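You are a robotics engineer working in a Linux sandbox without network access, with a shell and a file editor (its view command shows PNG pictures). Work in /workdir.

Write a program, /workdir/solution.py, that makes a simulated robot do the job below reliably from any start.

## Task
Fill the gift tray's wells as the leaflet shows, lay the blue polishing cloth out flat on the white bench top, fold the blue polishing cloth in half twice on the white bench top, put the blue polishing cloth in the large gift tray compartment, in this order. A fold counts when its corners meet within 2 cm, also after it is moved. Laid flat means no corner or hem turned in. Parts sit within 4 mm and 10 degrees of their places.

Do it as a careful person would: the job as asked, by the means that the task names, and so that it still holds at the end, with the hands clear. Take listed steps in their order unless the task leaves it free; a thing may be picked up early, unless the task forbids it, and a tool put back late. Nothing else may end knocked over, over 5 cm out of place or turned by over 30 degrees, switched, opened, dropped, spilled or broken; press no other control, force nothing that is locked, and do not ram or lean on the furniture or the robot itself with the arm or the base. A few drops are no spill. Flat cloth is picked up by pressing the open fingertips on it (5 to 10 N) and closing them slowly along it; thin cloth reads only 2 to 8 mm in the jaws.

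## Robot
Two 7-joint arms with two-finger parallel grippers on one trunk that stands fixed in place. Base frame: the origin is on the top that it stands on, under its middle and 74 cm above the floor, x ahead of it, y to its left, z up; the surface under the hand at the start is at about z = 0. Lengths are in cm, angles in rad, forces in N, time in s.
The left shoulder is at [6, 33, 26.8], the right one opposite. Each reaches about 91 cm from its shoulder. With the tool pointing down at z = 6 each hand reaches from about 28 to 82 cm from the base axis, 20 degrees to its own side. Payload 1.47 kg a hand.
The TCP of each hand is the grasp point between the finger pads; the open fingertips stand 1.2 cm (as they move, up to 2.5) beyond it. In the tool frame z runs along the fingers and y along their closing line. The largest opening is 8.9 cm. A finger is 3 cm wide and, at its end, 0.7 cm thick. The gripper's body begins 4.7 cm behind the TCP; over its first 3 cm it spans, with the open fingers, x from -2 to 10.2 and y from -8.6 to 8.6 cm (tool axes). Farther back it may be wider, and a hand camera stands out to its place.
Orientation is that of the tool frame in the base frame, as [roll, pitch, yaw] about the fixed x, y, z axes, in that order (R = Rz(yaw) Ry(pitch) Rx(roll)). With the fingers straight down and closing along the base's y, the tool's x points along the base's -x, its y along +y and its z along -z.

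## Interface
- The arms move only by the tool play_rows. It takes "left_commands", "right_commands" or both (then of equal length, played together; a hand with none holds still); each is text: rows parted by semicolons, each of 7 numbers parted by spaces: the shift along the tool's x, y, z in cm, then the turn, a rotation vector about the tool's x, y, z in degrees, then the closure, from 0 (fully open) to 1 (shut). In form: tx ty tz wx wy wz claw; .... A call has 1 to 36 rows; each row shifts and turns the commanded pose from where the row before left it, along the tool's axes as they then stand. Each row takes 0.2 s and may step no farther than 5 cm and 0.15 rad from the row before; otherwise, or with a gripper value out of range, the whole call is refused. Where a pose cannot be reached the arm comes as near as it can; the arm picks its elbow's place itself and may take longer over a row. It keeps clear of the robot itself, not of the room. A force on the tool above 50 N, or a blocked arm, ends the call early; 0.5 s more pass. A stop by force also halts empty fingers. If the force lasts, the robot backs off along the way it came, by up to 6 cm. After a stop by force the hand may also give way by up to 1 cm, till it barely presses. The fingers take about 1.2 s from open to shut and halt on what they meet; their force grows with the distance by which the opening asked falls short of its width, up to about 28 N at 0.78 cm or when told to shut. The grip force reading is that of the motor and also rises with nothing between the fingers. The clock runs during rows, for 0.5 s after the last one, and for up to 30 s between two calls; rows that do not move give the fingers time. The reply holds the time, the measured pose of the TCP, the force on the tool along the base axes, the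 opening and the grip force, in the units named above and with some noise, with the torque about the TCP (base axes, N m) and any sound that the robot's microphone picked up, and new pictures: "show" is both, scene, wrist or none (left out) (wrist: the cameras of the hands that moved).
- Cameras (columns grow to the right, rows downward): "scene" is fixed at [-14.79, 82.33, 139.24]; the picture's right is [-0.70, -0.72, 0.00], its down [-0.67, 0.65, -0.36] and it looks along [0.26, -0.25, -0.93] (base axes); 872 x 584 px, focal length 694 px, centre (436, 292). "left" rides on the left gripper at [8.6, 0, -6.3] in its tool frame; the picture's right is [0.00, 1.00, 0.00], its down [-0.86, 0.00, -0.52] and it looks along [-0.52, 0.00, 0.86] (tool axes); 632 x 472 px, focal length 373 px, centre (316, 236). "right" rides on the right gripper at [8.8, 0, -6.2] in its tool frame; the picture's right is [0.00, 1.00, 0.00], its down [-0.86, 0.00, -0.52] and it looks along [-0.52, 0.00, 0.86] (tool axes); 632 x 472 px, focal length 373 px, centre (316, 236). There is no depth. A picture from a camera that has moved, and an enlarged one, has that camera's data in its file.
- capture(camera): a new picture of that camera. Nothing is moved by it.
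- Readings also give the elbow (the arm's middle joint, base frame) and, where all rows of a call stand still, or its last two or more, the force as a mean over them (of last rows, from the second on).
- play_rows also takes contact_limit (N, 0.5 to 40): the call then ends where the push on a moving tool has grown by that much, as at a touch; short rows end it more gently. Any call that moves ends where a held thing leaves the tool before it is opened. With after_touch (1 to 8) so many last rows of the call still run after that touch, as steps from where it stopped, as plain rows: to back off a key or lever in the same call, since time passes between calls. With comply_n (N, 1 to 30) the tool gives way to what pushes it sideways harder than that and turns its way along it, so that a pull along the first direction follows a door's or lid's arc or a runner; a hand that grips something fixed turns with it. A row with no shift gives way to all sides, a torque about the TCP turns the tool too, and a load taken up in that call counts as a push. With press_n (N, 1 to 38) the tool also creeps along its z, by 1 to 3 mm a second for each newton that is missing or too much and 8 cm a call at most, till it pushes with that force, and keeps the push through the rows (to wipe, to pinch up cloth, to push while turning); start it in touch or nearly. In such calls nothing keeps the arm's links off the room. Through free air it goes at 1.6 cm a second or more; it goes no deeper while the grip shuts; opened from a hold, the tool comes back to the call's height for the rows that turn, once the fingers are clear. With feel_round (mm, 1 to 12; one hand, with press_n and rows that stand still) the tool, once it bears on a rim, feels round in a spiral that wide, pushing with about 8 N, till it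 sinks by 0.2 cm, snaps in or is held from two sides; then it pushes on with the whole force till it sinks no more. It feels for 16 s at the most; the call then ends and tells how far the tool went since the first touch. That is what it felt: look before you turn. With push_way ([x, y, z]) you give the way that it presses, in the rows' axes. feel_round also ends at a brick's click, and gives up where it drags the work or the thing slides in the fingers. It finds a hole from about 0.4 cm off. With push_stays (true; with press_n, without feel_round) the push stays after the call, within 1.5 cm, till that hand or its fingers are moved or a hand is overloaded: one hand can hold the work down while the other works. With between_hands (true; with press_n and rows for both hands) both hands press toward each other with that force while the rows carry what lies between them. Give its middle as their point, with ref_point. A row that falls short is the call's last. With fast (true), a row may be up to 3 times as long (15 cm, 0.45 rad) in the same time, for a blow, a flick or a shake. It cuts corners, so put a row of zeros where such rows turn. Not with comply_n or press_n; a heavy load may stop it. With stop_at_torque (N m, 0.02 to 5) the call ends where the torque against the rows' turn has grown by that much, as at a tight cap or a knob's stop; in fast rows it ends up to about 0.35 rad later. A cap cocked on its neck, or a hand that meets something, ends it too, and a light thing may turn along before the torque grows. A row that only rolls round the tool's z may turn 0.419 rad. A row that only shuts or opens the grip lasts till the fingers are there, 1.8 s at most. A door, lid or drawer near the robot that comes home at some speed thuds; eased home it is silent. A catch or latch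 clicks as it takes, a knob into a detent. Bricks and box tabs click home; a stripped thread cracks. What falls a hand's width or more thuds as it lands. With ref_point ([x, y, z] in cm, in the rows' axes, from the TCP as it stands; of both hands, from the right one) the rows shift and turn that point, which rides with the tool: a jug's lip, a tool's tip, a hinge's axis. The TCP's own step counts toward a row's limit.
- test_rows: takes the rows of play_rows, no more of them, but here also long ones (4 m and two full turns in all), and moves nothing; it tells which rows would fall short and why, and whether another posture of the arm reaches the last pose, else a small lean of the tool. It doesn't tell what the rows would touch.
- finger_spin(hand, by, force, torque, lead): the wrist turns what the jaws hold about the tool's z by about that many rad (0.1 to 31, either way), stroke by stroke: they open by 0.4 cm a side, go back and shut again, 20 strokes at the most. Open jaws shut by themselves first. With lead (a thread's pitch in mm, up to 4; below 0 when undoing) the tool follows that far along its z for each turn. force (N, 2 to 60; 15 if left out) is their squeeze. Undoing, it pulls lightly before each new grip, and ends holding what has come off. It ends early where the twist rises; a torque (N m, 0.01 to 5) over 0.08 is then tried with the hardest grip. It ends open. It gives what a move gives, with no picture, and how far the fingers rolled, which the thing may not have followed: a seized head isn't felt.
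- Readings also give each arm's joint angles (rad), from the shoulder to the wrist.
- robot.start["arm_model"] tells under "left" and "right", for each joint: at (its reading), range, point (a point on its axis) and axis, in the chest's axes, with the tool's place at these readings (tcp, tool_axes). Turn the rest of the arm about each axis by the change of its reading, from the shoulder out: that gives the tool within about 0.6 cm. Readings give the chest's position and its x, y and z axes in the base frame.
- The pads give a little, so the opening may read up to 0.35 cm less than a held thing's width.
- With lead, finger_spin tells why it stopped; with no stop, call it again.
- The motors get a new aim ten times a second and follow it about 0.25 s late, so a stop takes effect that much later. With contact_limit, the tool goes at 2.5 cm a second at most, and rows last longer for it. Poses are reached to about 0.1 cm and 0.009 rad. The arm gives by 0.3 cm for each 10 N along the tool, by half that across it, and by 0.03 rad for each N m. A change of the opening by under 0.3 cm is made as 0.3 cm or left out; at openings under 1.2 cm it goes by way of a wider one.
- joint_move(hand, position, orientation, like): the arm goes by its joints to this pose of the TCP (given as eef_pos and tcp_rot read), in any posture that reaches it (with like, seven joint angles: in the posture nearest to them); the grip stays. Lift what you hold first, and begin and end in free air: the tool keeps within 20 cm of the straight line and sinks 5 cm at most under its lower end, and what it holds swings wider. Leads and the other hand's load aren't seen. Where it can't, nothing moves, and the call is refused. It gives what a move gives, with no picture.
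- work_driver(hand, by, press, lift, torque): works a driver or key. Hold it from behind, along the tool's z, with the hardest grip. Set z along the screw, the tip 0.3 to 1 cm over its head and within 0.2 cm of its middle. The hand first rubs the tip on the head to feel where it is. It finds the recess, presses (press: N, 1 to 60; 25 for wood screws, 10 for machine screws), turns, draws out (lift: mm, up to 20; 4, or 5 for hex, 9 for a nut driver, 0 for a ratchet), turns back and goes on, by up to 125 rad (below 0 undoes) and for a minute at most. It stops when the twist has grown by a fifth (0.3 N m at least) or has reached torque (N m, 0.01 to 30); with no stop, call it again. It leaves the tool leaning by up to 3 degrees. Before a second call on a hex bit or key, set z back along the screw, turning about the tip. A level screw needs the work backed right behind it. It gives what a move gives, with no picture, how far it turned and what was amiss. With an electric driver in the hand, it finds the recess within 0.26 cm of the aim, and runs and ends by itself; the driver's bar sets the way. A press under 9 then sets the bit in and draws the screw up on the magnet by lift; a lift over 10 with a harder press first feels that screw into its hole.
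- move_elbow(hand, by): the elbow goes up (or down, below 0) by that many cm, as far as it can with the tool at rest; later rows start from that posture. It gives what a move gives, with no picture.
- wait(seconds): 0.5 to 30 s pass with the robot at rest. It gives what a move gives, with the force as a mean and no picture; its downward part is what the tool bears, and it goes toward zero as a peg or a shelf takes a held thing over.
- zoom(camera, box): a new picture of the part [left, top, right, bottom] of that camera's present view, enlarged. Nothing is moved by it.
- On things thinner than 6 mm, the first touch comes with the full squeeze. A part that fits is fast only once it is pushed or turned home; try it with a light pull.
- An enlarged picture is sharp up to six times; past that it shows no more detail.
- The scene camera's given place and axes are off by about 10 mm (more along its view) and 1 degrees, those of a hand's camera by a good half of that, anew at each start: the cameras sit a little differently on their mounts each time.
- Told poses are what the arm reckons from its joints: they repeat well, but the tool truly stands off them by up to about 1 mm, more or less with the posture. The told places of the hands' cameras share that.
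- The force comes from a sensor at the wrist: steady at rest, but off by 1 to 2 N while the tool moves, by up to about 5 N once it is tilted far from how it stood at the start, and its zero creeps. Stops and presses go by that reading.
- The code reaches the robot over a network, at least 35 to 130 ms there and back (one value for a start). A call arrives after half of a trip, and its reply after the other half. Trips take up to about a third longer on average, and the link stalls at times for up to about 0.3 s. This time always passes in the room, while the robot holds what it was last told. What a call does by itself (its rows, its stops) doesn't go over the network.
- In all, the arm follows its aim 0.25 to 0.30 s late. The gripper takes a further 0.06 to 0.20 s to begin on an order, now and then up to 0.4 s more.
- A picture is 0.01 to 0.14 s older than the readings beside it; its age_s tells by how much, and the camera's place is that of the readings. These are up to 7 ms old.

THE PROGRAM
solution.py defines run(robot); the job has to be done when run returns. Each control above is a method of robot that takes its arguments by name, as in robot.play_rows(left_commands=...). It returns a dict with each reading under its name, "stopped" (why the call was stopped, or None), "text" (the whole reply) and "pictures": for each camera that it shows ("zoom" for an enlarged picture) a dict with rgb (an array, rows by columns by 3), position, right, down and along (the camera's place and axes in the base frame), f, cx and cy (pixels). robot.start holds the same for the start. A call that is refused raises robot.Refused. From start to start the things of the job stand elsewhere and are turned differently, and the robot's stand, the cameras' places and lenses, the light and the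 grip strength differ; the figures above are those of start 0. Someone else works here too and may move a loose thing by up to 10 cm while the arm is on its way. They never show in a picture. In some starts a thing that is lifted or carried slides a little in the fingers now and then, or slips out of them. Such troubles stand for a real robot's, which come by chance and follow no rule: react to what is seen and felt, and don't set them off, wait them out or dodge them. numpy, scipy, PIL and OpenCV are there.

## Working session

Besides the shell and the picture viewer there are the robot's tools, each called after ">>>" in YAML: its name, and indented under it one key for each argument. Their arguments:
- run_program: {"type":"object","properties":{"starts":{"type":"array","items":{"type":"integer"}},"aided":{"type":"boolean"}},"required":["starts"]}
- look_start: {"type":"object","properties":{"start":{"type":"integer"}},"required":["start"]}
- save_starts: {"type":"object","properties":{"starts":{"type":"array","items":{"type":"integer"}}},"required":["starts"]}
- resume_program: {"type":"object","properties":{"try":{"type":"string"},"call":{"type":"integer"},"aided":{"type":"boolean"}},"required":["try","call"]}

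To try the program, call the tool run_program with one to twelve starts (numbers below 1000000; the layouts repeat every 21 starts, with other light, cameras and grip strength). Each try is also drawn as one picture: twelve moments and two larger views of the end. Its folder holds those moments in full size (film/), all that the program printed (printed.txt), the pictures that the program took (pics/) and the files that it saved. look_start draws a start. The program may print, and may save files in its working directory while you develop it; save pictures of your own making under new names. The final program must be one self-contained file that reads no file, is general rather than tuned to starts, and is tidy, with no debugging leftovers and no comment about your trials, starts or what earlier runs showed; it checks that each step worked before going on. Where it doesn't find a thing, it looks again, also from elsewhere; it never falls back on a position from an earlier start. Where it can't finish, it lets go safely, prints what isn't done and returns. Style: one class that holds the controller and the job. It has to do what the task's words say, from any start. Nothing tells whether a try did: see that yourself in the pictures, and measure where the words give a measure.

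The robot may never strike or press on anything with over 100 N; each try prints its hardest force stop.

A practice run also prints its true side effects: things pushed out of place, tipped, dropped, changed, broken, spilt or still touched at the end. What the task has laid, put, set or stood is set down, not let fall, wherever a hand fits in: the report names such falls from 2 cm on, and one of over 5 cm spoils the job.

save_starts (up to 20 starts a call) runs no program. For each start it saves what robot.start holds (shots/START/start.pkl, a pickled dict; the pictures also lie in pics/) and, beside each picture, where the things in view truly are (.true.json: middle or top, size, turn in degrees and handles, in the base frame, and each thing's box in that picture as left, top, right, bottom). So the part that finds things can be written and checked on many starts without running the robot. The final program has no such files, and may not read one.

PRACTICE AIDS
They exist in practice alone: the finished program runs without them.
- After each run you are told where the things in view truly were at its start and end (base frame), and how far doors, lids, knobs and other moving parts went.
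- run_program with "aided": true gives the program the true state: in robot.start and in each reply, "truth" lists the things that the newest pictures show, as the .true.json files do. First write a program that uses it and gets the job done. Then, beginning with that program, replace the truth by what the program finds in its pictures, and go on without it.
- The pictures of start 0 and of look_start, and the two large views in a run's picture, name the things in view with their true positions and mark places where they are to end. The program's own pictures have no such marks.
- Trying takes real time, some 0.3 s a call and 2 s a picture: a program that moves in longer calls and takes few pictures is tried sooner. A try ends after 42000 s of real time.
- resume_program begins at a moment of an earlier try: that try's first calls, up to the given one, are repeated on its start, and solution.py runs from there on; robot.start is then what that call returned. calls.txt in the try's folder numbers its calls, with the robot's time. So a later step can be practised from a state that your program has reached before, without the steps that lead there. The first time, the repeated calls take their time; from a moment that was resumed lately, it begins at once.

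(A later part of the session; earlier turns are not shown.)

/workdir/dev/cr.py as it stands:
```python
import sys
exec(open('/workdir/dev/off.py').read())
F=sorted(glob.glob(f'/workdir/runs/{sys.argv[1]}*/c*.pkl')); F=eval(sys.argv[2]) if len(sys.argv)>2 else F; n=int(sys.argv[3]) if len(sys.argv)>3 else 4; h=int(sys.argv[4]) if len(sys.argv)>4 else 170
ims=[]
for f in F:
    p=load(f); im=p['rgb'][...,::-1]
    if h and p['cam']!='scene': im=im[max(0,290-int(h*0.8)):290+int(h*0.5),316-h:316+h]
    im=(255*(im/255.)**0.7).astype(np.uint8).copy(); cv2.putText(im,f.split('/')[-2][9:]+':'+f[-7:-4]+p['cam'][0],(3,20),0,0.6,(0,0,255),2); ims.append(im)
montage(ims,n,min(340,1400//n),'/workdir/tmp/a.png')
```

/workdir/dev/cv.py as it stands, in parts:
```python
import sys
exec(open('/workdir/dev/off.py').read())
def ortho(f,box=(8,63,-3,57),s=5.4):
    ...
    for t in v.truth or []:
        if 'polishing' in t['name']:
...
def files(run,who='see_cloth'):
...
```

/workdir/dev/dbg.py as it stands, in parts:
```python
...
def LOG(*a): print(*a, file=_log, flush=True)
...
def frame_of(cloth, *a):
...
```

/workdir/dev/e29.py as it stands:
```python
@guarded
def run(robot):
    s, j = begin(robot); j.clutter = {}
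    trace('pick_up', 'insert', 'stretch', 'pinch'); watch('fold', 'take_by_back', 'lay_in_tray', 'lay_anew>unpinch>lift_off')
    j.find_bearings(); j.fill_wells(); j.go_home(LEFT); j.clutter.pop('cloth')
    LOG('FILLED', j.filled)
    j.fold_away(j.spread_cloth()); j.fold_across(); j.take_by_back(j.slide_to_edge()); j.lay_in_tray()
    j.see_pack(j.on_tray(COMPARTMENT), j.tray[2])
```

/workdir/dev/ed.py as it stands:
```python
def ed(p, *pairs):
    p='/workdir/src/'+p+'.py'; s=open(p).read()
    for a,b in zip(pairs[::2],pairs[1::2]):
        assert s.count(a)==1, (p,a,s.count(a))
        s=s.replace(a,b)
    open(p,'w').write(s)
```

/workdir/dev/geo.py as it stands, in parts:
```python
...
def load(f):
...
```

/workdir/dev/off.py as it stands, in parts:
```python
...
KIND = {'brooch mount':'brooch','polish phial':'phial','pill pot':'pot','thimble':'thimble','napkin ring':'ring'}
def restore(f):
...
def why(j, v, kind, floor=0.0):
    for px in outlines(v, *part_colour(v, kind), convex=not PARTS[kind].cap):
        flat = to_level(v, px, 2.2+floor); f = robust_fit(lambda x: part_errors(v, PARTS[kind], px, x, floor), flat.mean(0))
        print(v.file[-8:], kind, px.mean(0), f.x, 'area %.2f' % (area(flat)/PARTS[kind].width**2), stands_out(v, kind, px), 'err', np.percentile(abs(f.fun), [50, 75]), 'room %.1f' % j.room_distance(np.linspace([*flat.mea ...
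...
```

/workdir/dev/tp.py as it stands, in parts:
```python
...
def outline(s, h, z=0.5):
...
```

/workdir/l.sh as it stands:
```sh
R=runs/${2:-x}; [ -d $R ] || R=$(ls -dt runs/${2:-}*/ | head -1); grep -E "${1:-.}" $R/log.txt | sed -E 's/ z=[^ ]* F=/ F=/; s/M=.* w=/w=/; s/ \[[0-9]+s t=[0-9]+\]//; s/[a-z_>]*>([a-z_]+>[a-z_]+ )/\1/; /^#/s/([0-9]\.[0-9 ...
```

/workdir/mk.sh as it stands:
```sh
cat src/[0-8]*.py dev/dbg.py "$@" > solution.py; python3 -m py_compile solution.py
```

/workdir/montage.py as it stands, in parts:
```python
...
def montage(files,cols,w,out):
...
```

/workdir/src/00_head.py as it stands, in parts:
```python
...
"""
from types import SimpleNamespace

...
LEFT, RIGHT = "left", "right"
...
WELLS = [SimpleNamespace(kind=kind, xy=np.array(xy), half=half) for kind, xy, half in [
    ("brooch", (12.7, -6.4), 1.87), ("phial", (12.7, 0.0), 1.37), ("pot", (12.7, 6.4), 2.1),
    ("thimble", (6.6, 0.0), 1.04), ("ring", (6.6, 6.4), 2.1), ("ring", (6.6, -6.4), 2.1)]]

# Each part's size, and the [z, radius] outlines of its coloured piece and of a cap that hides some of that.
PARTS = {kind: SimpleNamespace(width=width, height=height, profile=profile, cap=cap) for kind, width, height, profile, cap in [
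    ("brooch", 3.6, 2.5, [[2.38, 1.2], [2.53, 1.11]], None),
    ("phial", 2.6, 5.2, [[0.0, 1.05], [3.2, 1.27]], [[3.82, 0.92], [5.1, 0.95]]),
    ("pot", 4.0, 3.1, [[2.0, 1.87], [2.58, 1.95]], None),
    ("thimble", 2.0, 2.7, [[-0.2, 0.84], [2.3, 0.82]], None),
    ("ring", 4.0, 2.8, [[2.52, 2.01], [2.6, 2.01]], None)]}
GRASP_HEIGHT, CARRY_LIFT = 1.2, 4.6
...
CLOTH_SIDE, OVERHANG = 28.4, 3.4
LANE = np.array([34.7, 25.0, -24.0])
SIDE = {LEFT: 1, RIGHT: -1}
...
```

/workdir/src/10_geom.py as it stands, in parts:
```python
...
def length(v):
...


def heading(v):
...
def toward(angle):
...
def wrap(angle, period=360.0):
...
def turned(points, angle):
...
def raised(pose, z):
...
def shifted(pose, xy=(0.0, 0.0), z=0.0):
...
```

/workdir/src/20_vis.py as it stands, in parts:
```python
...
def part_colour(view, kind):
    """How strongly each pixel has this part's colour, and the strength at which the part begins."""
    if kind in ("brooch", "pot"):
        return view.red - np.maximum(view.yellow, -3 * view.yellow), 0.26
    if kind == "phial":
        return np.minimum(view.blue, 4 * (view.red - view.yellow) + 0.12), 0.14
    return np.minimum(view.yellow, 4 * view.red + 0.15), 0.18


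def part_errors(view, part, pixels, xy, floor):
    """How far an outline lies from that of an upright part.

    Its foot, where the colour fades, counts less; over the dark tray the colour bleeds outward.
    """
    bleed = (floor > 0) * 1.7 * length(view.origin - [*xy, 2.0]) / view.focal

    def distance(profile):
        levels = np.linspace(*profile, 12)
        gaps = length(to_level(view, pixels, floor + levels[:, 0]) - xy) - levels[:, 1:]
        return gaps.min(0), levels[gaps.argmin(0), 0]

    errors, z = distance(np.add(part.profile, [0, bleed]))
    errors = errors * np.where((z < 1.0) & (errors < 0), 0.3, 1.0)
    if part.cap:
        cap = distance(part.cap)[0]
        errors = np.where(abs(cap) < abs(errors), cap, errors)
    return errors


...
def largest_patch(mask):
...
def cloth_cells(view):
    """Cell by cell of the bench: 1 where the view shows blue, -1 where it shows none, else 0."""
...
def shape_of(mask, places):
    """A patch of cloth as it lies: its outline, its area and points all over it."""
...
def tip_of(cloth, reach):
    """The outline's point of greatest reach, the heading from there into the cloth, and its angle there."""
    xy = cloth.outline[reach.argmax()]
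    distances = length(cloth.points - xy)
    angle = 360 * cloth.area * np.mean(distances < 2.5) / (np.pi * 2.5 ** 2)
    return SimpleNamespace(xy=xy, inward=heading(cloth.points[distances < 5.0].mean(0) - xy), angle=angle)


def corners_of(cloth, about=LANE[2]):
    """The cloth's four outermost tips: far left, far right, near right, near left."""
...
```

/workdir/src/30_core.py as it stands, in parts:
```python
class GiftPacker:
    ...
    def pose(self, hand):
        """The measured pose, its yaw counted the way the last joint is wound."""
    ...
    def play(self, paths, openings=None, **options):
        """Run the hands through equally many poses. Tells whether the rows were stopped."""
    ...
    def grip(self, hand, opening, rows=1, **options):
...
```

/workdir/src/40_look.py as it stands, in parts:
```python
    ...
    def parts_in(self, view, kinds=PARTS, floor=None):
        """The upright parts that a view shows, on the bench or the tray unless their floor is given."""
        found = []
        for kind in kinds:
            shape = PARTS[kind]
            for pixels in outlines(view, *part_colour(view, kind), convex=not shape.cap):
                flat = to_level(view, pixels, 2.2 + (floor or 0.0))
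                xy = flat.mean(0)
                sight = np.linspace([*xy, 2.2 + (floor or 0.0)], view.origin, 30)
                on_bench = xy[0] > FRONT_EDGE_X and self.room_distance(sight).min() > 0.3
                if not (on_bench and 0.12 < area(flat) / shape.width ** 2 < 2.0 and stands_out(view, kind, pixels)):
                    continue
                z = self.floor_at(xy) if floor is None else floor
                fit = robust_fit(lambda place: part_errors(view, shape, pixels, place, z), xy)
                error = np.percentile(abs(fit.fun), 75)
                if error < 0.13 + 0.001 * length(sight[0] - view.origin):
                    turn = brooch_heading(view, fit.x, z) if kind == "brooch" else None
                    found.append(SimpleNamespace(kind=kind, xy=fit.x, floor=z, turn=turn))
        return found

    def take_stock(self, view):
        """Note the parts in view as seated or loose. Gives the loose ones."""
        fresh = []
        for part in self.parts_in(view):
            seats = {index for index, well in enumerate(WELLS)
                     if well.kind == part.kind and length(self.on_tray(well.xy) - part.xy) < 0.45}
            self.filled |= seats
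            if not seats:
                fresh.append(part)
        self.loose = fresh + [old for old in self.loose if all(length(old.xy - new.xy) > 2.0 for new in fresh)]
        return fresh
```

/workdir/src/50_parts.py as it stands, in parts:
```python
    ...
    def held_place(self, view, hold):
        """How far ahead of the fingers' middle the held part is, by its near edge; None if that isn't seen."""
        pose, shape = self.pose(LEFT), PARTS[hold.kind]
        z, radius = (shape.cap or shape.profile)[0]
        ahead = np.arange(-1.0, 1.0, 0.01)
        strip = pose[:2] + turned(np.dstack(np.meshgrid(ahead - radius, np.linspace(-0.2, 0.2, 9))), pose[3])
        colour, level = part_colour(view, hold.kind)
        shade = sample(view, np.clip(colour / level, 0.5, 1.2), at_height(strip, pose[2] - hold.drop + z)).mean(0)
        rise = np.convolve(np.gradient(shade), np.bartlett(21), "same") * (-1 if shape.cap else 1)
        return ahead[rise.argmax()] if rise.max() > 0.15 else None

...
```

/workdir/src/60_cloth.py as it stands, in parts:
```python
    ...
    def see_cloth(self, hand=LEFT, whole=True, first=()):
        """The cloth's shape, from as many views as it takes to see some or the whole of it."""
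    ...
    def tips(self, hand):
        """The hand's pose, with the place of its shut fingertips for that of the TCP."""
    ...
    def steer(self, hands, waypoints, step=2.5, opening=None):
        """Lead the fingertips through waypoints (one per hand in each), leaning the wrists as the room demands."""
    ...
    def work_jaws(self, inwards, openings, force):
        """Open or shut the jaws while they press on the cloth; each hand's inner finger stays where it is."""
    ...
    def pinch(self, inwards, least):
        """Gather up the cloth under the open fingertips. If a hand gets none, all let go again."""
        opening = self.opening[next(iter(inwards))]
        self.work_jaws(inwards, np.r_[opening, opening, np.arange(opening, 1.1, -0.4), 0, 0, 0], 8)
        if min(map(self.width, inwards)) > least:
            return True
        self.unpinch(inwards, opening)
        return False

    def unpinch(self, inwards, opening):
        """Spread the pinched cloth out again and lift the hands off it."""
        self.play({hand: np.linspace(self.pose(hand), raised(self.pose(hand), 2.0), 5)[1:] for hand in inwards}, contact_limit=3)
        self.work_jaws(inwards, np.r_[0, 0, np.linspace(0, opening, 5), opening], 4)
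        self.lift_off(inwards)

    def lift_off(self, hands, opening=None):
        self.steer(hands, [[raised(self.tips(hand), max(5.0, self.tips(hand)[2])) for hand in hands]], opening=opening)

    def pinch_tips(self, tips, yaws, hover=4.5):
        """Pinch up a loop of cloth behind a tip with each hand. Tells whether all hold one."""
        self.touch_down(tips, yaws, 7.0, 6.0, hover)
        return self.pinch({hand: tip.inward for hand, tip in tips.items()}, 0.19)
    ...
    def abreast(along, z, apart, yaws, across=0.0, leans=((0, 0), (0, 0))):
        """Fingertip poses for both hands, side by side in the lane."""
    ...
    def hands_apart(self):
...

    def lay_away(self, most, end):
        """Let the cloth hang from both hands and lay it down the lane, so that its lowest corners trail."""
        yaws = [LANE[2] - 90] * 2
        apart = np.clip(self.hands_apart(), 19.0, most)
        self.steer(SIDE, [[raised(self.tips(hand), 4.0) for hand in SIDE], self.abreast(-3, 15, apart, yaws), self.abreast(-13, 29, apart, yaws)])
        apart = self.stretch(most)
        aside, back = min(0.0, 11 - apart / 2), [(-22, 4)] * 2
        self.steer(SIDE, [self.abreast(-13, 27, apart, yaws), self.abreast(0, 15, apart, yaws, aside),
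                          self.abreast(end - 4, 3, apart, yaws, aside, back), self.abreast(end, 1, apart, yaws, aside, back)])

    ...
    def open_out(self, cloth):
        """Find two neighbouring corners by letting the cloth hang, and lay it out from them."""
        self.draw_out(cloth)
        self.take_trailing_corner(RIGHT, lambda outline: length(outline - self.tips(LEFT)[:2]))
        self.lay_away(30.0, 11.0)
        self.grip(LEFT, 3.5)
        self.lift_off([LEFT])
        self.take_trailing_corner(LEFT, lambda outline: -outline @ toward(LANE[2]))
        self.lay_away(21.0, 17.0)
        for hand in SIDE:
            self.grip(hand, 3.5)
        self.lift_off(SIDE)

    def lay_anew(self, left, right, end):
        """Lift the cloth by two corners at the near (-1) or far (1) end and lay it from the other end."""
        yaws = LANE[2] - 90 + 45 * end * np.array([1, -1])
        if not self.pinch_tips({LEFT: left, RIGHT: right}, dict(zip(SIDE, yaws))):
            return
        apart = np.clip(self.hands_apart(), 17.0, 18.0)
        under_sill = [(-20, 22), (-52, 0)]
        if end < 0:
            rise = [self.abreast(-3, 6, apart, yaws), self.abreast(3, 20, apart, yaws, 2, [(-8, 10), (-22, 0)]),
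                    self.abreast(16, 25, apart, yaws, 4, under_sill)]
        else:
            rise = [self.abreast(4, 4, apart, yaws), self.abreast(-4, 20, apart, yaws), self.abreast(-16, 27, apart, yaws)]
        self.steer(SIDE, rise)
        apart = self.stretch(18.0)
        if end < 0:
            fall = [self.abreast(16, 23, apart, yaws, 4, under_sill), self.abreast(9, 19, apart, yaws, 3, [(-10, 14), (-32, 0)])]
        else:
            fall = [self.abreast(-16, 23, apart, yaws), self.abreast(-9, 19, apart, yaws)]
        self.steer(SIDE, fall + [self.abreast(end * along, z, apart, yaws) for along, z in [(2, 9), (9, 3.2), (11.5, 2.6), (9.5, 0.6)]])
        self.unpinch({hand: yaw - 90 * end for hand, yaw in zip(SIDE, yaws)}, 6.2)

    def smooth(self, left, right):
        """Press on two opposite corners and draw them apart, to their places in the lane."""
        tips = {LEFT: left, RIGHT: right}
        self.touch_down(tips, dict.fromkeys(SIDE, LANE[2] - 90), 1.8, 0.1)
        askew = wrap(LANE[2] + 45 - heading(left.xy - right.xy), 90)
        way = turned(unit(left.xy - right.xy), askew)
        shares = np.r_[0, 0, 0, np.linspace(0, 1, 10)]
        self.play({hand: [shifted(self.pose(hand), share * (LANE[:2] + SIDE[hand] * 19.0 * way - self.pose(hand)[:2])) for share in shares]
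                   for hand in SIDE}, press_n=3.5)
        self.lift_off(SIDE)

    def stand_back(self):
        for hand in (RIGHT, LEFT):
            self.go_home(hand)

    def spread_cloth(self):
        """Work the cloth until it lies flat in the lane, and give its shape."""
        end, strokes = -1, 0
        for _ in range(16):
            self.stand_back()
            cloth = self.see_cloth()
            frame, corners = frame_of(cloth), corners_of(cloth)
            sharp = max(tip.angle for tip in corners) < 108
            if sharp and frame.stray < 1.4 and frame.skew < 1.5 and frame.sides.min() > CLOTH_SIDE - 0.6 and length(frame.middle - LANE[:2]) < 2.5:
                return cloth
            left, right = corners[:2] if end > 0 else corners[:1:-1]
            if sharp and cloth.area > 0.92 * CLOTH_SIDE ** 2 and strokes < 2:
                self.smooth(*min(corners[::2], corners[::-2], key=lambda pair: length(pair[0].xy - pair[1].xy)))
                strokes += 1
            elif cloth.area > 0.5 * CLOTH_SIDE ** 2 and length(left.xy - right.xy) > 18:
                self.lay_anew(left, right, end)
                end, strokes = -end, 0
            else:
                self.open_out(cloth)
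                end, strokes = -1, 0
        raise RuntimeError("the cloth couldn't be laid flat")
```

```bash
cd /workdir && cat > dev/reg.py <<'EOF'
exec(open('/workdir/dev/off.py').read())
from collections import defaultdict
E=defaultdict(list); kinds=sys.argv[2].split(','); H=[]
for f in sorted(glob.glob(f'/workdir/runs/{sys.argv[1]}/c*.pkl')):
    p=pickle.load(open(f,'rb'))
    if not ('fill_wells' in p['who'] or 'seek' in p['who']) or not p['truth']: continue
    T=[t for t in p['truth'] if KIND.get(t['name']) in kinds]
    if not T: continue
    j,v=restore(f); got=j.parts_in(v,kinds)
    for g in got:
        e=min([length(np.array(t['centre'][:2])-g.xy) for t in T if KIND[t['name']]==g.kind]+[9]); E[g.kind,length(v.origin-[*g.xy,2])<20].append(e)
        if e>0.45: print('bad',f[-20:],g.kind,g.xy,e)
    if p['who'].endswith('pick_up>look'):
        for t in T:
            d=np.array(t['centre'][:2])-j.pose(LEFT)[:2]
            if length(d)<1: H.append((j.held_place(v,SimpleNamespace(kind=KIND[t['name']])) or 0)-d@toward(j.pose(LEFT)[3]))
for k,e in E.items(): print(k,len(e),np.percentile(e,[50,90,100]))
print('held',len(H),np.percentile(H,[0,10,50,90,100]))
EOF
python3 dev/reg.py '058_*' ring,thimble; python3 - <<'EOF'
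exec(open('dev/ed.py').read())
ed('20_vis','''    return np.minimum(view.yellow, 4 * view.red + 0.15), 0.18
''','''    seam = np.ones((3, 3) if view.origin[2] < 28 else (1, 1))  # Green blurs into red as a thin golden line.
    return cv2.morphologyEx(np.minimum(view.yellow, 4 * view.red + 0.15), cv2.MORPH_OPEN, seam), 0.18
''')
ed('50_parts','''        return ahead[rise.argmax()] if rise.max() > 0.15 else None''','''        first = np.argmax(rise > 0.6 * rise.max())
        return ahead[rise[:first + 25].argmax()] if rise.max() > 0.15 else None''')
EOF
python3 dev/reg.py '058_*' ring,thimble; python3 - <<'EOF'
exec(open('/workdir/dev/off.py').read())
for n in (138,171,183): j,v=restore(f'/workdir/runs/058_start12/c{n}.pkl'); print([(p.kind,p.xy) for p in j.parts_in(v,['ring'])])
EOF
```

```text
[('ring', array([10.55, 70.09]))]
[('ring', array([21.28, 76.57]))]
[]Traceback (most recent call last):
  File "/workdir/dev/reg.py", line 16, in <module>
    if length(d)<1: H.append((j.held_place(v,SimpleNamespace(kind=KIND[t['name']])) or 0)-d@toward(j.pose(LEFT)[3]))
                              ~~~~~~~~~~~~^^^^^^^^^^^^^^^^^^^^^^^^^^^^^^^^^^^^^^^^^
  File "src", line 805, in held_place
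AttributeError: 'types.SimpleNamespace' object has no attribute 'drop'
Traceback (most recent call last):
  File "/workdir/dev/reg.py", line 16, in <module>
    if length(d)<1: H.append((j.held_place(v,SimpleNamespace(kind=KIND[t['name']])) or 0)-d@toward(j.pose(LEFT)[3]))
                              ~~~~~~~~~~~~^^^^^^^^^^^^^^^^^^^^^^^^^^^^^^^^^^^^^^^^^
  File "src", line 806, in held_place
AttributeError: 'types.SimpleNamespace' object has no attribute 'drop'
```

```bash
cd /workdir && sed -i "s/SimpleNamespace(kind=KIND\[t\['name'\]\])/SimpleNamespace(kind=KIND[t['name']],drop=j.pose(LEFT)[2]-j.floor_at(j.pose(LEFT)[:2]))/" dev/reg.py && python3 - <<'EOF'
exec(open('dev/ed.py').read())
ed('20_vis','''    seam = np.ones((3, 3) if view.origin[2] < 28 else (1, 1))  # Green blurs into red as a thin golden line.
    return cv2.morphologyEx(np.minimum(view.yellow, 4 * view.red + 0.15), cv2.MORPH_OPEN, seam), 0.18
''','''    return np.minimum(view.yellow, 4 * view.red + 0.15), 0.18
''','''    if part.cap:
        cap = distance(part.cap)[0]
        errors = np.where(abs(cap) < abs(errors), cap, errors)
''','''    if part.rest:
        rest = distance(part.rest)[0]
        errors = np.where(abs(rest) < abs(errors), rest, errors)
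''')
ed('00_head','''of its coloured piece and of a cap that hides some of that.''','''of its coloured piece and of the rest, where that may bound the colour.''','profile=profile, cap=cap) for kind, width, height, profile, cap in','profile=profile, rest=rest) for kind, width, height, profile, rest in','[[2.52, 2.01], [2.6, 2.01]], None','[[2.52, 2.01], [2.6, 2.01]], [[0.05, 2.0], [2.6, 2.01]]')
ed('40_look','convex=not shape.cap','convex=kind != "phial"')
ed('50_parts','''        pose, shape = self.pose(LEFT), PARTS[hold.kind]
        z, radius = (shape.cap or shape.profile)[0]''','''        pose, shape, capped = self.pose(LEFT), PARTS[hold.kind], hold.kind == "phial"
        z, radius = (shape.rest if capped else shape.profile)[0]''','(-1 if shape.cap else 1)','(-1 if capped else 1)')
EOF
sed -i 's/not PARTS\[kind\].cap/kind!="phial"/' dev/off.py; python3 dev/reg.py '058_*' ring,thimble; python3 - <<'EOF'
exec(open('/workdir/dev/off.py').read())
for n in (138,171,183): j,v=restore(f'/workdir/runs/058_start12/c{n}.pkl'); print([(p.kind,p.xy) for p in j.parts_in(v,['ring'])])
EOF
python3 dev/cr.py 058_start6 '[f for f in F if "unpinch" in pickle.load(open(f,"rb"))["who"]][:12]' 6 260
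```

```text
bad 058_start12/c051.pkl thimble [29.33 51.95] 9
bad /058_start2/c137.pkl thimble [28.39 85.73] 8.599690667490549
('ring', np.False_) 54 [0.13 0.29 0.34]
('ring', np.True_) 55 [0.07 0.12 0.19]
('thimble', np.False_) 35 [0.1  0.14 9.  ]
('thimble', np.True_) 44 [0.08 0.13 8.6 ]
held 18 [-0.16 -0.14 -0.07  0.    0.01]
[('ring', array([10.58, 70.15]))]
[('ring', array([10.56, 70.21])), ('ring', array([21.32, 76.32]))]
[('ring', array([10.55, 70.16]))]
```

View /workdir/tmp/a.png

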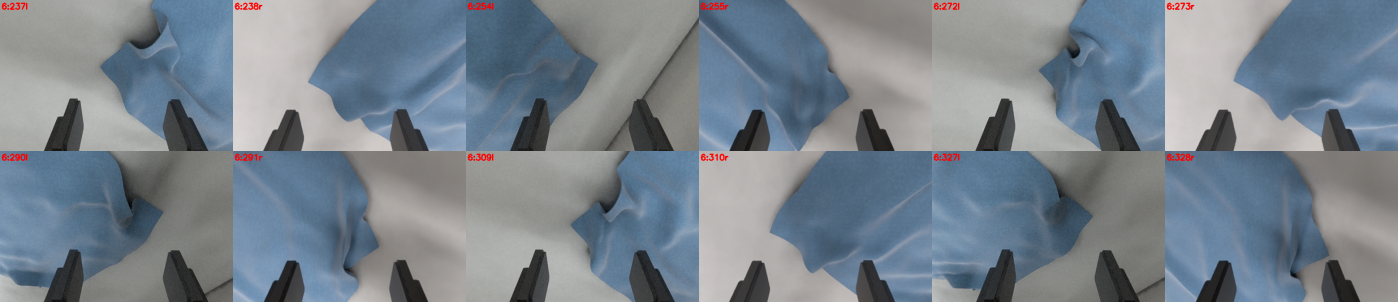

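```bash
cd /workdir && python3 - <<'EOF'
exec(open('dev/ed.py').read())
ed('20_vis','np.where(abs(rest) < abs(errors), rest, errors)','np.where((abs(rest) < abs(errors)) & (abs(errors) > 0.3), rest, errors)')
ed('40_look','''        for part in self.parts_in(view):''','''        for part in self.parts_in(view, {well.kind for index, well in enumerate(WELLS) if index not in self.filled}):''',
'''        self.loose = fresh + [old for old in self.loose if all(length(old.xy - new.xy) > 2.0 for new in fresh)]
''','''        # A glint of gold on a larger part can pass for a thimble.
        larger = [part for part in fresh + self.loose if part.kind != "thimble"]
        fresh = [part for part in fresh if part.kind != "thimble" or all(length(part.xy - other.xy) > 2.4 for other in larger)]
        self.loose = fresh + [old for old in self.loose if all(length(old.xy - new.xy) > 2.0 for new in fresh)]
''')
EOF
python3 dev/reg.py '058_*' ring,phial; sed -i 's/(abs(errors) > 0.3)/(abs(errors) > 0.0)/' src/20_vis.py;  python3 dev/reg.py '058_*' phial; sed -i 's/(abs(errors) > 0.0)/(abs(errors) > 9.0)/' src/20_vis.py;  python3 dev/reg.py '058_*' ring; sed -i 's/(abs(errors) > 9.0)/(abs(errors) > 0.3)/' src/20_vis.py
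```

```text
('phial', np.True_) 35 [0.08 0.13 0.2 ]
('ring', np.False_) 46 [0.09 0.18 0.26]
('ring', np.True_) 55 [0.07 0.12 0.19]
('phial', np.False_) 34 [0.11 0.25 0.28]
held 19 [-0.15 -0.09 -0.    0.08  0.16]
('phial', np.True_) 36 [0.09 0.13 0.2 ]
('phial', np.False_) 34 [0.12 0.25 0.29]
held 7 [0.01 0.01 0.07 0.11 0.16]
('ring', np.False_) 37 [0.07 0.2  0.26]
('ring', np.True_) 46 [0.07 0.12 0.19]
held 12 [-0.15 -0.11 -0.04  0.01  0.01]
```

```bash
cd /workdir && python3 - <<'EOF'
exec(open('dev/ed.py').read())
ed('20_vis','''    xy = cloth.outline[reach.argmax()]
    distances = length(cloth.points - xy)
    angle = 360 * cloth.area * np.mean(distances < 2.5) / (np.pi * 2.5 ** 2)
    return SimpleNamespace(xy=xy, inward=heading(cloth.points[distances < 5.0].mean(0) - xy), angle=angle)
''','''    outline = np.roll(cloth.outline, -reach.argmax(), 0)
    xy, sides = outline[0], []
    for side in (outline, outline[::-1]):
        near, far = (side[np.argmax(length(side - xy) > distance)] for distance in (0.5, 2.2))
        sides.append(heading(far - near))
    inward = heading(cloth.points[length(cloth.points - xy) < 5.0].mean(0) - xy)
    return SimpleNamespace(xy=xy, inward=inward, angle=abs(wrap(sides[0] - sides[1])))
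''')
ed('60_cloth','''    def lay_away(self, most, end):
        """Let the cloth hang from both hands and lay it down the lane, so that its lowest corners trail."""
        yaws = [LANE[2] - 90] * 2
        apart = np.clip(self.hands_apart(), 19.0, most)
        self.steer(SIDE, [[raised(self.tips(hand), 4.0) for hand in SIDE], self.abreast(-3, 15, apart, yaws), self.abreast(-13, 29, apart, yaws)])
''','''    def lay_away(self, most, drop):
        """Let the cloth hang from both hands, by about this drop, and lay it down the lane so that its lowest corners trail."""
        yaws, end = [LANE[2] - 90] * 2, drop - 8
        apart = np.clip(self.hands_apart() - 2, 17.0, most)
        self.steer(SIDE, [[raised(self.tips(hand), 4.0) for hand in SIDE], self.abreast(-3, 15, apart, yaws), self.abreast(-15, 29, apart, yaws)])
''','self.abreast(-13, 27, apart, yaws), self.abreast(0, 15, apart, yaws, aside),','self.abreast(-15, drop, apart, yaws), self.abreast(0.6 * drop - 15, drop / 2, apart, yaws, aside),',
'lay_away(30.0, 11.0)','lay_away(28.0, 19.0)','lay_away(21.0, 17.0)','lay_away(19.0, 25.0)',', 0.19)',', 0.17)',
'''        self.work_jaws(inwards, np.r_[0, 0, np.linspace(0, opening, 5), opening], 4)
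        self.lift_off(inwards)
''','''        self.work_jaws(inwards, np.r_[0, 0, np.linspace(0, opening, 5), opening], 4)

    def drag(self, goals):
        """Slide the fingertips to these places while they press on the cloth, and lift them off."""
        shares = np.r_[0, 0, 0, np.linspace(0, 1, 10)]
        self.play({hand: [shifted(self.pose(hand), share * (xy - self.pose(hand)[:2])) for share in shares]
                   for hand, xy in goals.items()}, press_n=3.5)
        self.lift_off(goals)
''','"""Spread the pinched cloth out again and lift the hands off it."""','"""Spread the pinched cloth out again."""',
'''        self.unpinch(inwards, opening)
''','''        self.unpinch(inwards, opening)
        self.lift_off(inwards)
''','[(2, 9), (9, 3.2), (11.5, 2.6), (9.5, 0.6)]','[(1, 9), (7, 2.6), (9.2, 1.8), (8.2, 0.6)]',
'''for hand, yaw in zip(SIDE, yaws)}, 6.2)
''','''for hand, yaw in zip(SIDE, yaws)}, 6.2)
        self.drag({hand: self.pose(hand)[:2] + turned([2.5 * end, 0.2 * SIDE[hand]], LANE[2]) for hand in SIDE})
''','''        shares = np.r_[0, 0, 0, np.linspace(0, 1, 10)]
        self.play({hand: [shifted(self.pose(hand), share * (LANE[:2] + SIDE[hand] * 19.0 * way - self.pose(hand)[:2])) for share in shares]
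                   for hand in SIDE}, press_n=3.5)
        self.lift_off(SIDE)
''','''        self.drag({hand: LANE[:2] + SIDE[hand] * 18.8 * way for hand in SIDE})
''','''    def stand_back(self):
''','''    def stand_back(self):
        """Set down any cloth that is held, and go home."""
        holding = [hand for hand in SIDE if self.opening[hand] == 0]
        if holding:
            with suppress(RuntimeError):
                self.steer(holding, [[raised(self.tips(hand), 2.0) for hand in holding]])
            for hand in holding:
                self.grip(hand, 3.5)
''')
ed('00_head','from types','from contextlib import suppress\nfrom types')
s=open('src/60_cloth.py').read(); s=s[:s.index('    def spread_cloth')]+'''    def spread_cloth(self):
        """Work the cloth until it lies flat in the lane, and give its shape."""
        end, strokes = -1, 0
        for _ in range(SPREAD_ROUNDS):
            self.stand_back()
            cloth = self.see_cloth()
            frame, corners = frame_of(cloth), corners_of(cloth)
            spans = {length(a.xy - b.xy): (a, b) for a, b in (corners[::2], corners[::-2]) if max(a.angle, b.angle) < 120}
            square = frame.stray < 1.4 and frame.skew < 1.5 and frame.sides.min() > CLOTH_SIDE - 0.6
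            if square and len(spans) == 2 and length(frame.middle - LANE[:2]) < 2.5:
                return cloth
            left, right = corners[:2] if end > 0 else corners[:1:-1]
            with suppress(RuntimeError):
                if spans and cloth.area > 0.85 * CLOTH_SIDE ** 2 and strokes < 2 * len(spans) - 1:
                    strokes += 1
                    self.smooth(*spans[min(spans)])
                elif cloth.area > 0.55 * CLOTH_SIDE ** 2 and length(left.xy - right.xy) > 20:
                    end, strokes = -end, 0
                    self.lay_anew(left, right, -end)
                else:
                    end, strokes = -1, 0
                    self.open_out(cloth)
        raise RuntimeError("the cloth couldn't be laid flat")
'''
open('src/60_cloth.py','w').write(s)
ed('00_head','LANE = np','SPREAD_ROUNDS = 24\nLANE = np')
EOF
cat >> dev/dbg.py <<'EOF'
class suppress:
    def __init__(s, *e): s.e = e
    def __enter__(s): pass
    def __exit__(s, t, e, tb):
        if t and issubclass(t, s.e): LOG('    !! SUPPRESSED', e, [x.name for x in _tb.extract_tb(tb)]); return True
EOF
cat > tmp/q.py <<'EOF'
exec(open('/workdir/dev/off.py').read())
for f in sorted(sum([glob.glob(f'/workdir/runs/{r}*/c*.pkl') for r in sys.argv[1:]],[]))[:]:
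    p=pickle.load(open(f,'rb'))
    if 'see_cloth' not in p.get('who','') or p['cam']!='left': continue
    j,v=restore(f); cells,places=cloth_cells(v); m=largest_patch(cv2.morphologyEx(np.uint8(cells>0),cv2.MORPH_OPEN,np.ones((3,3))))
    c=shape_of(m,places)
    if c.area<600: continue
    F=frame_of(c); print(f[-20:],'area %.2f'%(c.area/28.4**2),[round(t.angle) for t in corners_of(c)],'stray %.1f'%F.stray)
EOF
python3 tmp/q.py 056 057 058_start6 | head -10; sed -i 's/^@guarded/SPREAD_ROUNDS = 9\n@guarded/' dev/e29.py; sed -i "s/, 'lay_anew>unpinch>lift_off'//" dev/e29.py; sh mk.sh dev/e29.py
```

```text
/056_start2/c025.pkl area 0.98 [102, 134, 99, 93] stray 2.6
/056_start2/c046.pkl area 1.02 [105, 98, 103, 94] stray 1.2
/057_start2/c004.pkl area 0.95 [107, 135, 132, 93] stray 2.7
/057_start2/c020.pkl area 1.00 [107, 111, 128, 90] stray 3.1
/057_start2/c036.pkl area 0.94 [88, 107, 127, 90] stray 2.9
/058_start6/c226.pkl area 0.77 [105, 59, 88, 87] stray 1.0
/058_start6/c243.pkl area 0.91 [105, 108, 98, 95] stray 1.8
/058_start6/c261.pkl area 0.92 [109, 94, 103, 94] stray 1.9
/058_start6/c278.pkl area 0.87 [103, 103, 103, 88] stray 3.3
/058_start6/c298.pkl area 0.92 [111, 102, 106, 99] stray 4.3
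```

```bash
cd /workdir && python3 - <<'EOF'
exec(open('dev/ed.py').read())
ed('60_cloth','''            for hand in holding:
                self.grip(hand, 3.5)
''','''            self.release(holding)
''','''        self.grip(LEFT, 3.5)
        self.lift_off([LEFT])
''','''        self.release([LEFT])
''','''        for hand in SIDE:
            self.grip(hand, 3.5)
        self.lift_off(SIDE)
''','''        self.release(SIDE)
''','''    def lift_off(self, hands, opening=None):
        self.steer(hands, [[raised(self.tips(hand), max(5.0, self.tips(hand)[2])) for hand in hands]], opening=opening)
''','''    def lift_off(self, hands):
        self.steer(hands, [[raised(self.tips(hand), max(5.0, self.tips(hand)[2])) for hand in hands]])

    def release(self, hands):
        self.play({hand: [self.pose(hand)] for hand in hands}, 4.5)
        self.lift_off(hands)
''')
EOF
sh mk.sh dev/e29.py
```

```text
(no output)
```

>>> run_program:
  starts: [5,7,12,13,19,20]
  aided: true

```text
start 5: the program ran to its end; ended at 1024 s after 458 calls; force stops 0; side effects: polishing cloth is still touched; picture: runs/059_start5/film.png
truly, at the start (base frame, cm): gift tray middle [13.6, 73.7, 1.1], turned -96.0 degrees; napkin ring middle [33.0, 42.6, 1.4], turned -74.0 degrees; thimble middle [39.7, 36.6, 1.4], turned -113.0 degrees; napkin ring middle [36.8, 64.6, 1.4], turned -93.0 degrees; pill pot middle [42.6, 31.7, 1.6], turned -91.0 degrees; polish phial middle [36.3, 50.4, 2.6], turned -119.0 degrees; brooch mount middle [20.8, 93.0, 1.3], turned -80.0 degrees; blue polishing cloth middle [19.5, 44.7, 1.6], its own corners [[13.7, 49.4, 0.1], [9.6, 43.4, 1.0], [29.2, 41.0, 0.1], [22.7, 53.4, 0.1]], 26% lying open; white bench top top [29.6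, 19.2, 0.0], turned -90.0 degrees; large gift tray compartment top [7.4, 74.4, 0.4], turned -96.0 degrees; yellow t-shirt middle [19.9, -7.1, 3.2], its own corners (two of the hem, then the upper outer ends) [[12.0, -7.5, 0.1], [19.2, -6.7, 0.1], [24.8, -16.9, 0.1], [14.4, 0.6, 0.1]], the middle of its top edge [28.3, -9.3, 0.5], 20% lying open
truly, at the end (base frame, cm): gift tray middle [13.7, 73.7, 1.1], turned -96.0 degrees; napkin ring middle [21.0, 79.3, 1.9], turned -72.0 degrees; thimble middle [20.3, 72.9, 1.9], turned -128.0 degrees; napkin ring middle [19.6, 66.6, 1.9], turned -91.0 degrees; pill pot middle [27.1, 78.6, 2.1], turned 135.0 degrees; polish phial middle [26.4, 72.3, 3.1], turned -119.0 degrees; brooch mount middle [25.6, 65.9, 1.8], turned -97.0 degrees; blue polishing cloth middle [41.7, 20.5, 0.9], its own corners [[30.8, 20.8, 1.7], [38.1, 10.1, 0.9], [35.5, 20.4, 0.1], [48.6, 30.2, 0.1]], 33% lying open; white bench top top [29.6, 19.2, 0.0], turned -90.0 degrees; large gift tray compartment top [7.5, 74.4, 0.4], turned -96.0 degrees; yellow t-shirt middle [19.9, -7.1, 3.2], its own corners (two of the hem, then the upper outer ends) [[12.0, -7.5, 0.1], [19.2, -6.7, 0.1], [24.8, -16.9, 0.1], [14.4, 0.6, 0.1]], the middle of its top edge [28.3, -9.3, 0.5], 20% lying open
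FAIL RuntimeError("the cloth couldn't be laid flat")

start 7: the program ran to its end; ended at 372 s after 230 calls; force stops 0; side effects: polishing cloth is still touched; picture: runs/059_start7/film.png
truly, at the start (base frame, cm): gift tray middle [20.7, 79.8, 1.1], turned -89.0 degrees; napkin ring middle [35.0, 50.7, 1.4], turned -63.0 degrees; thimble middle [33.5, 27.1, 1.4], turned -67.0 degrees; napkin ring middle [31.0, 58.5, 1.4], turned -74.0 degrees; pill pot middle [44.1, 35.2, 1.6], turned -71.0 degrees; polish phial middle [38.5, 59.9, 2.6], turned -85.0 degrees; brooch mount middle [5.3, 96.3, 1.3], turned -58.0 degrees; blue polishing cloth middle [19.5, 44.7, 1.6], its own corners [[13.7, 49.4, 0.1], [9.6, 43.4, 1.0], [29.2, 41.0, 0.1], [22.7, 53.4, 0.1]], 26% lying open; white bench top top [29.6, 19.2, 0.0], turned -90.0 degrees; large gift tray compartment top [14.4, 79.7, 0.4], turned -89.0 degrees; yellow t-shirt middle [19.9, -7.1, 3.2], its own corners (two of the hem, then the upper outer ends) [[12.0, -7.5, 0.1], [19.2, -6.7, 0.1], [24.8, -16.9, 0.1], [14.4, 0.6, 0.1]], the middle of its top edge [28.3, -9.3, 0.5], 20% lying open
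truly, at the end (base frame, cm): gift tray middle [20.7, 79.8, 1.1], turned -89.0 degrees; polish phial middle [33.4, 80.1, 3.1], turned -85.0 degrees; blue polishing cloth middle [33.3, 4.3, 16.6], its own corners [[37.3, 5.9, 0.1], [35.5, 1.4, 5.1], [30.5, 7.4, 29.1], [26.7, 0.6, 15.9]], 11% lying open; white bench top top [29.6, 19.2, 0.0], turned -90.0 degrees; yellow t-shirt middle [19.9, -7.1, 3.2], its own corners (two of the hem, then the upper outer ends) [[12.0, -7.5, 0.1], [19.2, -6.7, 0.1], [24.8, -16.9, 0.1], [14.4, 0.6, 0.1]], the middle of its top edge [28.3, -9.3, 0.5], 20% lying open
FAIL RuntimeError("the cloth couldn't be laid flat")

start 12: the program ran to its end; ended at 618 s after 316 calls; force stops 0; side effects: none; picture: runs/059_start12/film.png
truly, at the start (base frame, cm): gift tray middle [14.8, 70.1, 1.1], turned -89.0 degrees; napkin ring middle [46.3, 39.4, 1.4], turned -96.0 degrees; thimble middle [34.2, 31.3, 1.4], turned -99.0 degrees; napkin ring middle [29.3, 53.7, 1.4], turned -64.0 degrees; pill pot middle [37.3, 43.7, 1.6], turned -57.0 degrees; polish phial middle [38.7, 61.4, 2.6], turned -96.0 degrees; brooch mount middle [22.2, 87.4, 1.3], turned -58.0 degrees; blue polishing cloth middle [19.5, 44.7, 1.6], its own corners [[13.6, 49.4, 0.1], [9.6, 43.4, 1.0], [29.2, 41.0, 0.1], [22.7, 53.4, 0.1]], 26% lying open; white bench top top [29.6, 19.2, 0.0], turned -90.0 degrees; large gift tray compartment top [8.5, 70.0, 0.4], turned -89.0 degrees; yellow t-shirt middle [19.9, -7.1, 3.2], its own corners (two of the hem, then the upper outer ends) [[12.0, -7.5, 0.1], [19.2, -6.7, 0.1], [24.8, -16.9, 0.1], [14.4, 0.6, 0.1]], the middle of its top edge [28.3, -9.3, 0.5], 20% lying open
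truly, at the end (base frame, cm): gift tray middle [14.8, 70.0, 1.1], turned -89.0 degrees; pill pot middle [27.6, 76.6, 2.1], turned -146.0 degrees; polish phial middle [27.6, 70.2, 3.1], turned -96.0 degrees; blue polishing cloth middle [43.3, 19.3, 1.2], its own corners [[35.0, 17.2, 1.5], [46.3, 29.3, 0.1], [48.4, 26.8, 2.3], [41.3, 15.6, 1.8]], 22% lying open; white bench top top [29.6, 19.2, 0.0], turned -90.0 degrees; yellow t-shirt middle [19.9, -7.1, 3.2], its own corners (two of the hem, then the upper outer ends) [[12.0, -7.5, 0.1], [19.2, -6.7, 0.1], [24.8, -16.9, 0.1], [14.4, 0.6, 0.1]], the middle of its top edge [28.3, -9.3, 0.5], 20% lying open
FAIL RuntimeError("the cloth couldn't be laid flat")

start 13: the program ran to its end; ended at 865 s after 432 calls; force stops 0; side effects: none; picture: runs/059_start13/film.png
truly, at the start (base frame, cm): gift tray middle [22.8, 80.4, 1.1], turned -95.0 degrees; napkin ring middle [29.4, 58.1, 1.4], turned -91.0 degrees; thimble middle [32.0, 25.1, 1.4], turned -76.0 degrees; napkin ring middle [34.8, 64.9, 1.4], turned -70.0 degrees; pill pot middle [42.9, 38.7, 1.6], turned -109.0 degrees; polish phial middle [43.1, 45.4, 2.6], turned -81.0 degrees; brooch mount middle [11.8, 95.6, 1.3], turned -85.0 degrees; blue polishing cloth middle [19.5, 44.7, 1.6], its own corners [[13.6, 49.4, 0.1], [9.6, 43.4, 1.0], [29.2, 41.0, 0.1], [22.7, 53.4, 0.1]], 26% lying open; white bench top top [29.6, 19.2, 0.0], turned -90.0 degrees; large gift tray compartment top [16.6, 80.9, 0.4], turned -95.0 degrees; yellow t-shirt middle [19.9, -7.1, 3.2], its own corners (two of the hem, then the upper outer ends) [[12.0, -7.5, 0.1], [19.2, -6.7, 0.1], [24.8, -16.9, 0.1], [14.4, 0.6, 0.1]], the middle of its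 top edge [28.3, -9.3, 0.5], 20% lying open
truly, at the end (base frame, cm): gift tray middle [22.8, 80.4, 1.1], turned -95.0 degrees; napkin ring middle [28.9, 73.5, 1.9], turned -30.0 degrees; thimble middle [29.4, 79.9, 1.9], turned -92.0 degrees; napkin ring middle [29.9, 86.3, 1.9], turned -100.0 degrees; pill pot middle [36.0, 85.7, 2.1], turned -78.0 degrees; polish phial middle [35.5, 79.4, 3.1], turned -81.0 degrees; brooch mount middle [34.9, 73.0, 1.8], turned -95.0 degrees; blue polishing cloth middle [51.1, 23.7, 1.1], its own corners [[52.0, 29.0, 0.1], [50.7, 26.8, 0.5], [47.5, 10.8, 0.4], [52.5, 28.2, 1.7]], 21% lying open; white bench top top [29.6, 19.2, 0.0], turned -90.0 degrees; large gift tray compartment top [16.6, 80.9, 0.4], turned -95.0 degrees; yellow t-shirt middle [19.9, -7.1, 3.2], its own corners (two of the hem, then the upper outer ends) [[12.0, -7.5, 0.1], [19.2, -6.7, 0.1], [24.8, -16.9, 0.1], [14.4, 0.6, 0.1]], the middle of its top edge [28.3, -9.3, 0.5], 20% lying open
FAIL RuntimeError("the cloth couldn't be laid flat")

start 19: the program ran to its end; ended at 808 s after 395 calls; force stops 0; side effects: polishing cloth is still touched; picture: runs/059_start19/film.png
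truly, at the start (base frame, cm): gift tray middle [13.9, 77.6, 1.1], turned -82.0 degrees; napkin ring middle [33.3, 50.1, 1.4], turned -52.0 degrees; thimble middle [39.2, 33.8, 1.4], turned -88.0 degrees; napkin ring middle [39.5, 66.6, 1.4], turned -102.0 degrees; pill pot middle [33.7, 42.8, 1.6], turned -66.0 degrees; polish phial middle [32.5, 59.2, 2.6], turned -77.0 degrees; brooch mount middle [19.9, 95.6, 1.3], turned -92.0 degrees; blue polishing cloth middle [19.5, 44.7, 1.6], its own corners [[13.6, 49.4, 0.1], [9.6, 43.4, 1.0], [29.2, 41.0, 0.1], [22.7, 53.4, 0.1]], 26% lying open; large gift tray compartment top [7.7, 76.7, 0.4], turned -82.0 degrees
truly, at the end (base frame, cm): gift tray middle [13.9, 77.5, 1.1], turned -82.0 degrees; napkin ring middle [19.5, 84.7, 1.9], turned -68.0 degrees; thimble middle [20.5, 78.5, 1.9], turned -89.0 degrees; napkin ring middle [21.5, 72.1, 1.9], turned -101.0 degrees; pill pot middle [25.5, 85.8, 2.1], turned -156.0 degrees; polish phial middle [26.4, 79.3, 3.1], turned -77.0 degrees; brooch mount middle [27.4, 73.0, 1.8], turned -82.0 degrees; blue polishing cloth middle [30.6, 41.8, 1.1], its own corners [[16.9, 30.5, 1.1], [30.3, 48.0, 1.3], [38.0, 32.1, 0.5], [28.6, 49.0, 4.1]], 30% lying open; white bench top top [29.6, 19.2, 0.0], turned -90.0 degrees; large gift tray compartment top [7.8, 76.6, 0.4], turned -82.0 degrees; leaflet middle [53.1, 68.1, 13.3], turned -90.0 degrees; yellow t-shirt middle [19.9, -7.1, 3.2], its own corners (two of the hem, then the upper outer ends) [[12.0, -7.5, 0.1], [19.2, -6.7, 0.1], [24.8, -16.9, 0.1], [14.4, 0.6, 0.1]], the middle of its top edge [28.3, -9.3, 0.5], 20% lying open
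FAIL RuntimeError("the cloth couldn't be laid flat")

start 20: the program ran to its end; ended at 329 s after 201 calls; force stops 0; side effects: none; picture: runs/059_start20/film.png
truly, at the start (base frame, cm): gift tray middle [17.0, 71.0, 1.1], turned -91.0 degrees; napkin ring middle [44.6, 38.6, 1.4], turned -110.0 degrees; thimble middle [30.4, 31.5, 1.4], turned -62.0 degrees; napkin ring middle [38.3, 68.0, 1.4], turned -80.0 degrees; pill pot middle [34.0, 41.2, 1.6], turned -107.0 degrees; polish phial middle [31.7, 53.7, 2.6], turned -107.0 degrees; brooch mount middle [21.5, 89.5, 1.3], turned -82.0 degrees; blue polishing cloth middle [19.5, 44.7, 1.6], its own corners [[13.7, 49.4, 0.1], [9.6, 43.4, 1.0], [29.2, 41.0, 0.1], [22.7, 53.4, 0.1]], 26% lying open; white bench top top [29.6, 19.2, 0.0], turned -90.0 degrees; large gift tray compartment top [10.8, 71.0, 0.4], turned -91.0 degrees; yellow t-shirt middle [19.9, -7.1, 3.2], its own corners (two of the hem, then the upper outer ends) [[12.0, -7.5, 0.1], [19.2, -6.7, 0.1], [24.8, -16.9, 0.1], [14.4, 0.6, 0.1]], the middle of its top edge [28.3, -9.3, 0.5], 20% lying open
truly, at the end (base frame, cm): gift tray middle [17.1, 70.9, 1.1], turned -91.0 degrees; napkin ring middle [23.4, 64.4, 1.9], turned -125.0 degrees; thimble middle [23.6, 70.8, 1.9], turned -77.0 degrees; napkin ring middle [23.8, 77.2, 1.9], turned -150.0 degrees; pill pot middle [29.9, 77.1, 2.1], turned 179.0 degrees; polish phial middle [29.8, 70.8, 3.1], turned -108.0 degrees; brooch mount middle [29.6, 64.3, 1.8], turned -91.0 degrees; blue polishing cloth middle [45.2, 21.2, 0.9], its own corners [[51.4, 26.8, 0.6], [44.7, 9.6, 0.1], [35.5, 24.4, 0.8], [36.9, 35.1, 0.3]], 41% lying open; white bench top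 top [29.6, 19.2, 0.0], turned -90.0 degrees; large gift tray compartment top [10.8, 71.0, 0.4], turned -91.0 degrees; yellow t-shirt middle [19.9, -7.1, 3.2], its own corners (two of the hem, then the upper outer ends) [[12.0, -7.5, 0.1], [19.2, -6.7, 0.1], [24.8, -16.9, 0.1], [14.4, 0.6, 0.1]], the middle of its top edge [28.3, -9.3, 0.5], 20% lying open
FAIL RuntimeError('the right hand fell short of its goal')
```

```bash
cd /workdir; for n in 5 7 12 13 19 20; do echo == $n $(grep -oE '\[[0-9]+s t=[0-9]+\]' runs/059_start$n/log.txt | tail -1); sh l.sh '!!|= stretch|= pinch F' 059_start$n | sed "s/SUPPRESSED//; s/'spread_cloth', //; s/'open_out', //; s/, 'pinch_tips', 'touch_down'//" | cut -c1-150 | uniq -c | tr -s ' ' | tr '\n' ';' | sed 's/1 = stretch//g' | cut -c1-900; echo; done; python3 dev/cv.py '059_start[15]*' '' 8 2>/dev/null; python3 - <<'EOF'
import sys
sys.argv=['x']; __name__='x'
exec(open('/workdir/dev/cv.py').read())
ims=[]
for n in (5,7,12,13,19,20):
    F=files(f'059_start{n}')[1:9]; ims+=[ortho(f,(10,63,0,55),4) for f in F]; ims+=[ims[0]*0]*(8-len(F))
montage(ims,8,180,'/workdir/tmp/a.png')
EOF
```

```text
== 5 [3927s t=1023]
  17.88 ; 1 !! the right hand fell short of its goal ['lay_away', 'steer', 'follow']; 1 !! no room for the right hand ['take_trailing_corner', 'best_way']; 1 !! right hand out of reach, approached as far as the arm can: row 17 (row 17: the arm would meet the robot's body; short by 0.1 cm and 0.0 rad);  16.05 ;  18.93 ;  23.58 ;  16.35 ;  27.66 ;  18.60 ;  24.01 ;  14.91 ;  22.44 ;  17.08 ;  22.87 ;  15.44 ;  19.99 ; 1 !! no room for the left hand ['take_trailing_corner', 'best_way'];

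== 7 [762s t=371]
  18.43 ; 1 !! no room for the left hand ['take_trailing_corner', 'best_way']; 8 !! no room for the left hand ['draw_out', 'best_way'];

== 12 [1944s t=617]
  16.42 ; 1 !! no room for the left hand ['take_trailing_corner', 'best_way'];  16.93 ;  14.53 ; 1 !! left hand out of reach, approached as far as the arm can: row 1 (row 1: the arm can't take that pose from this posture; short by 0.0 cm and 0.07 r;  22.61 ;  14.84 ;  17.22 ; 1 !! no room for the left hand ['take_trailing_corner', 'best_way']; 5 !! no room for the left hand ['draw_out', 'best_way'];

== 13 [2981s t=863]
 1 !! stopped in row 4 (left hand): the held thing left the tool; the commanded pose is now the measured one;  21.84 ; 1 !! no room for the left hand ['take_trailing_corner', 'best_way']; 1 !! right hand out of reach, approached as far as the arm can: row 17 (row 17: the arm is stretched; short by 0.4 cm and 0.0 rad);  16.54 ;  18.90 ;  13.77 ; 1 !! the left wrist leant on something, up to 43 N; 1 !! the left wrist leant on something, up to 58 N; 1 !! stopped in row 1 (left hand): the arm was blocked (hand on the other arm); the commanded pose is now the measured one; 1 !! stopped in row 1 (left hand): the arm was blocked (hand on the other arm); the commanded pose is now the measured one ['lay_anew', 'steer',; 1 !! the left wrist leant on something, up to 18 N; 1 !! no room for the left hand ['lay_anew', 'best_way'];  21.37 ;  16.79 ;  18.58 ; 1 !! no room for the left hand ['take_trail

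== 19 [2800s t=807]
  18.50 ; 1 !! no room for the left hand ['take_trailing_corner', 'best_way'];  15.00 ; 1 !! no room for the left hand ['take_trailing_corner', 'best_way'];  22.11 ; 1 !! no room for the left hand ['take_trailing_corner', 'best_way'];  22.31 ; 1 !! no room for the left hand ['take_trailing_corner', 'best_way']; 1 !! right hand out of reach, approached as far as the arm can: row 12 (row 12: the arm is stretched; short by 0.0 cm and 0.0 rad);  23.75 ; 1 !! no room for the left hand ['take_trailing_corner', 'best_way']; 1 !! right hand out of reach, approached as far as the arm can: row 16 (row 16: the arm would meet the other arm; short by 0.7 cm and 0.07 rad); 1 !! the right hand fell short of its goal ['take_trailing_corner', 'travel', 'move', 'follow'];  27.55 ; 1 !! no room for the left hand ['take_trailing_corner', 'best_way']; 1 !! no room for the left hand ['draw_out', 'best_way']; 

== 20 [775s t=329]
  17.21 ;  14.64 ;
```

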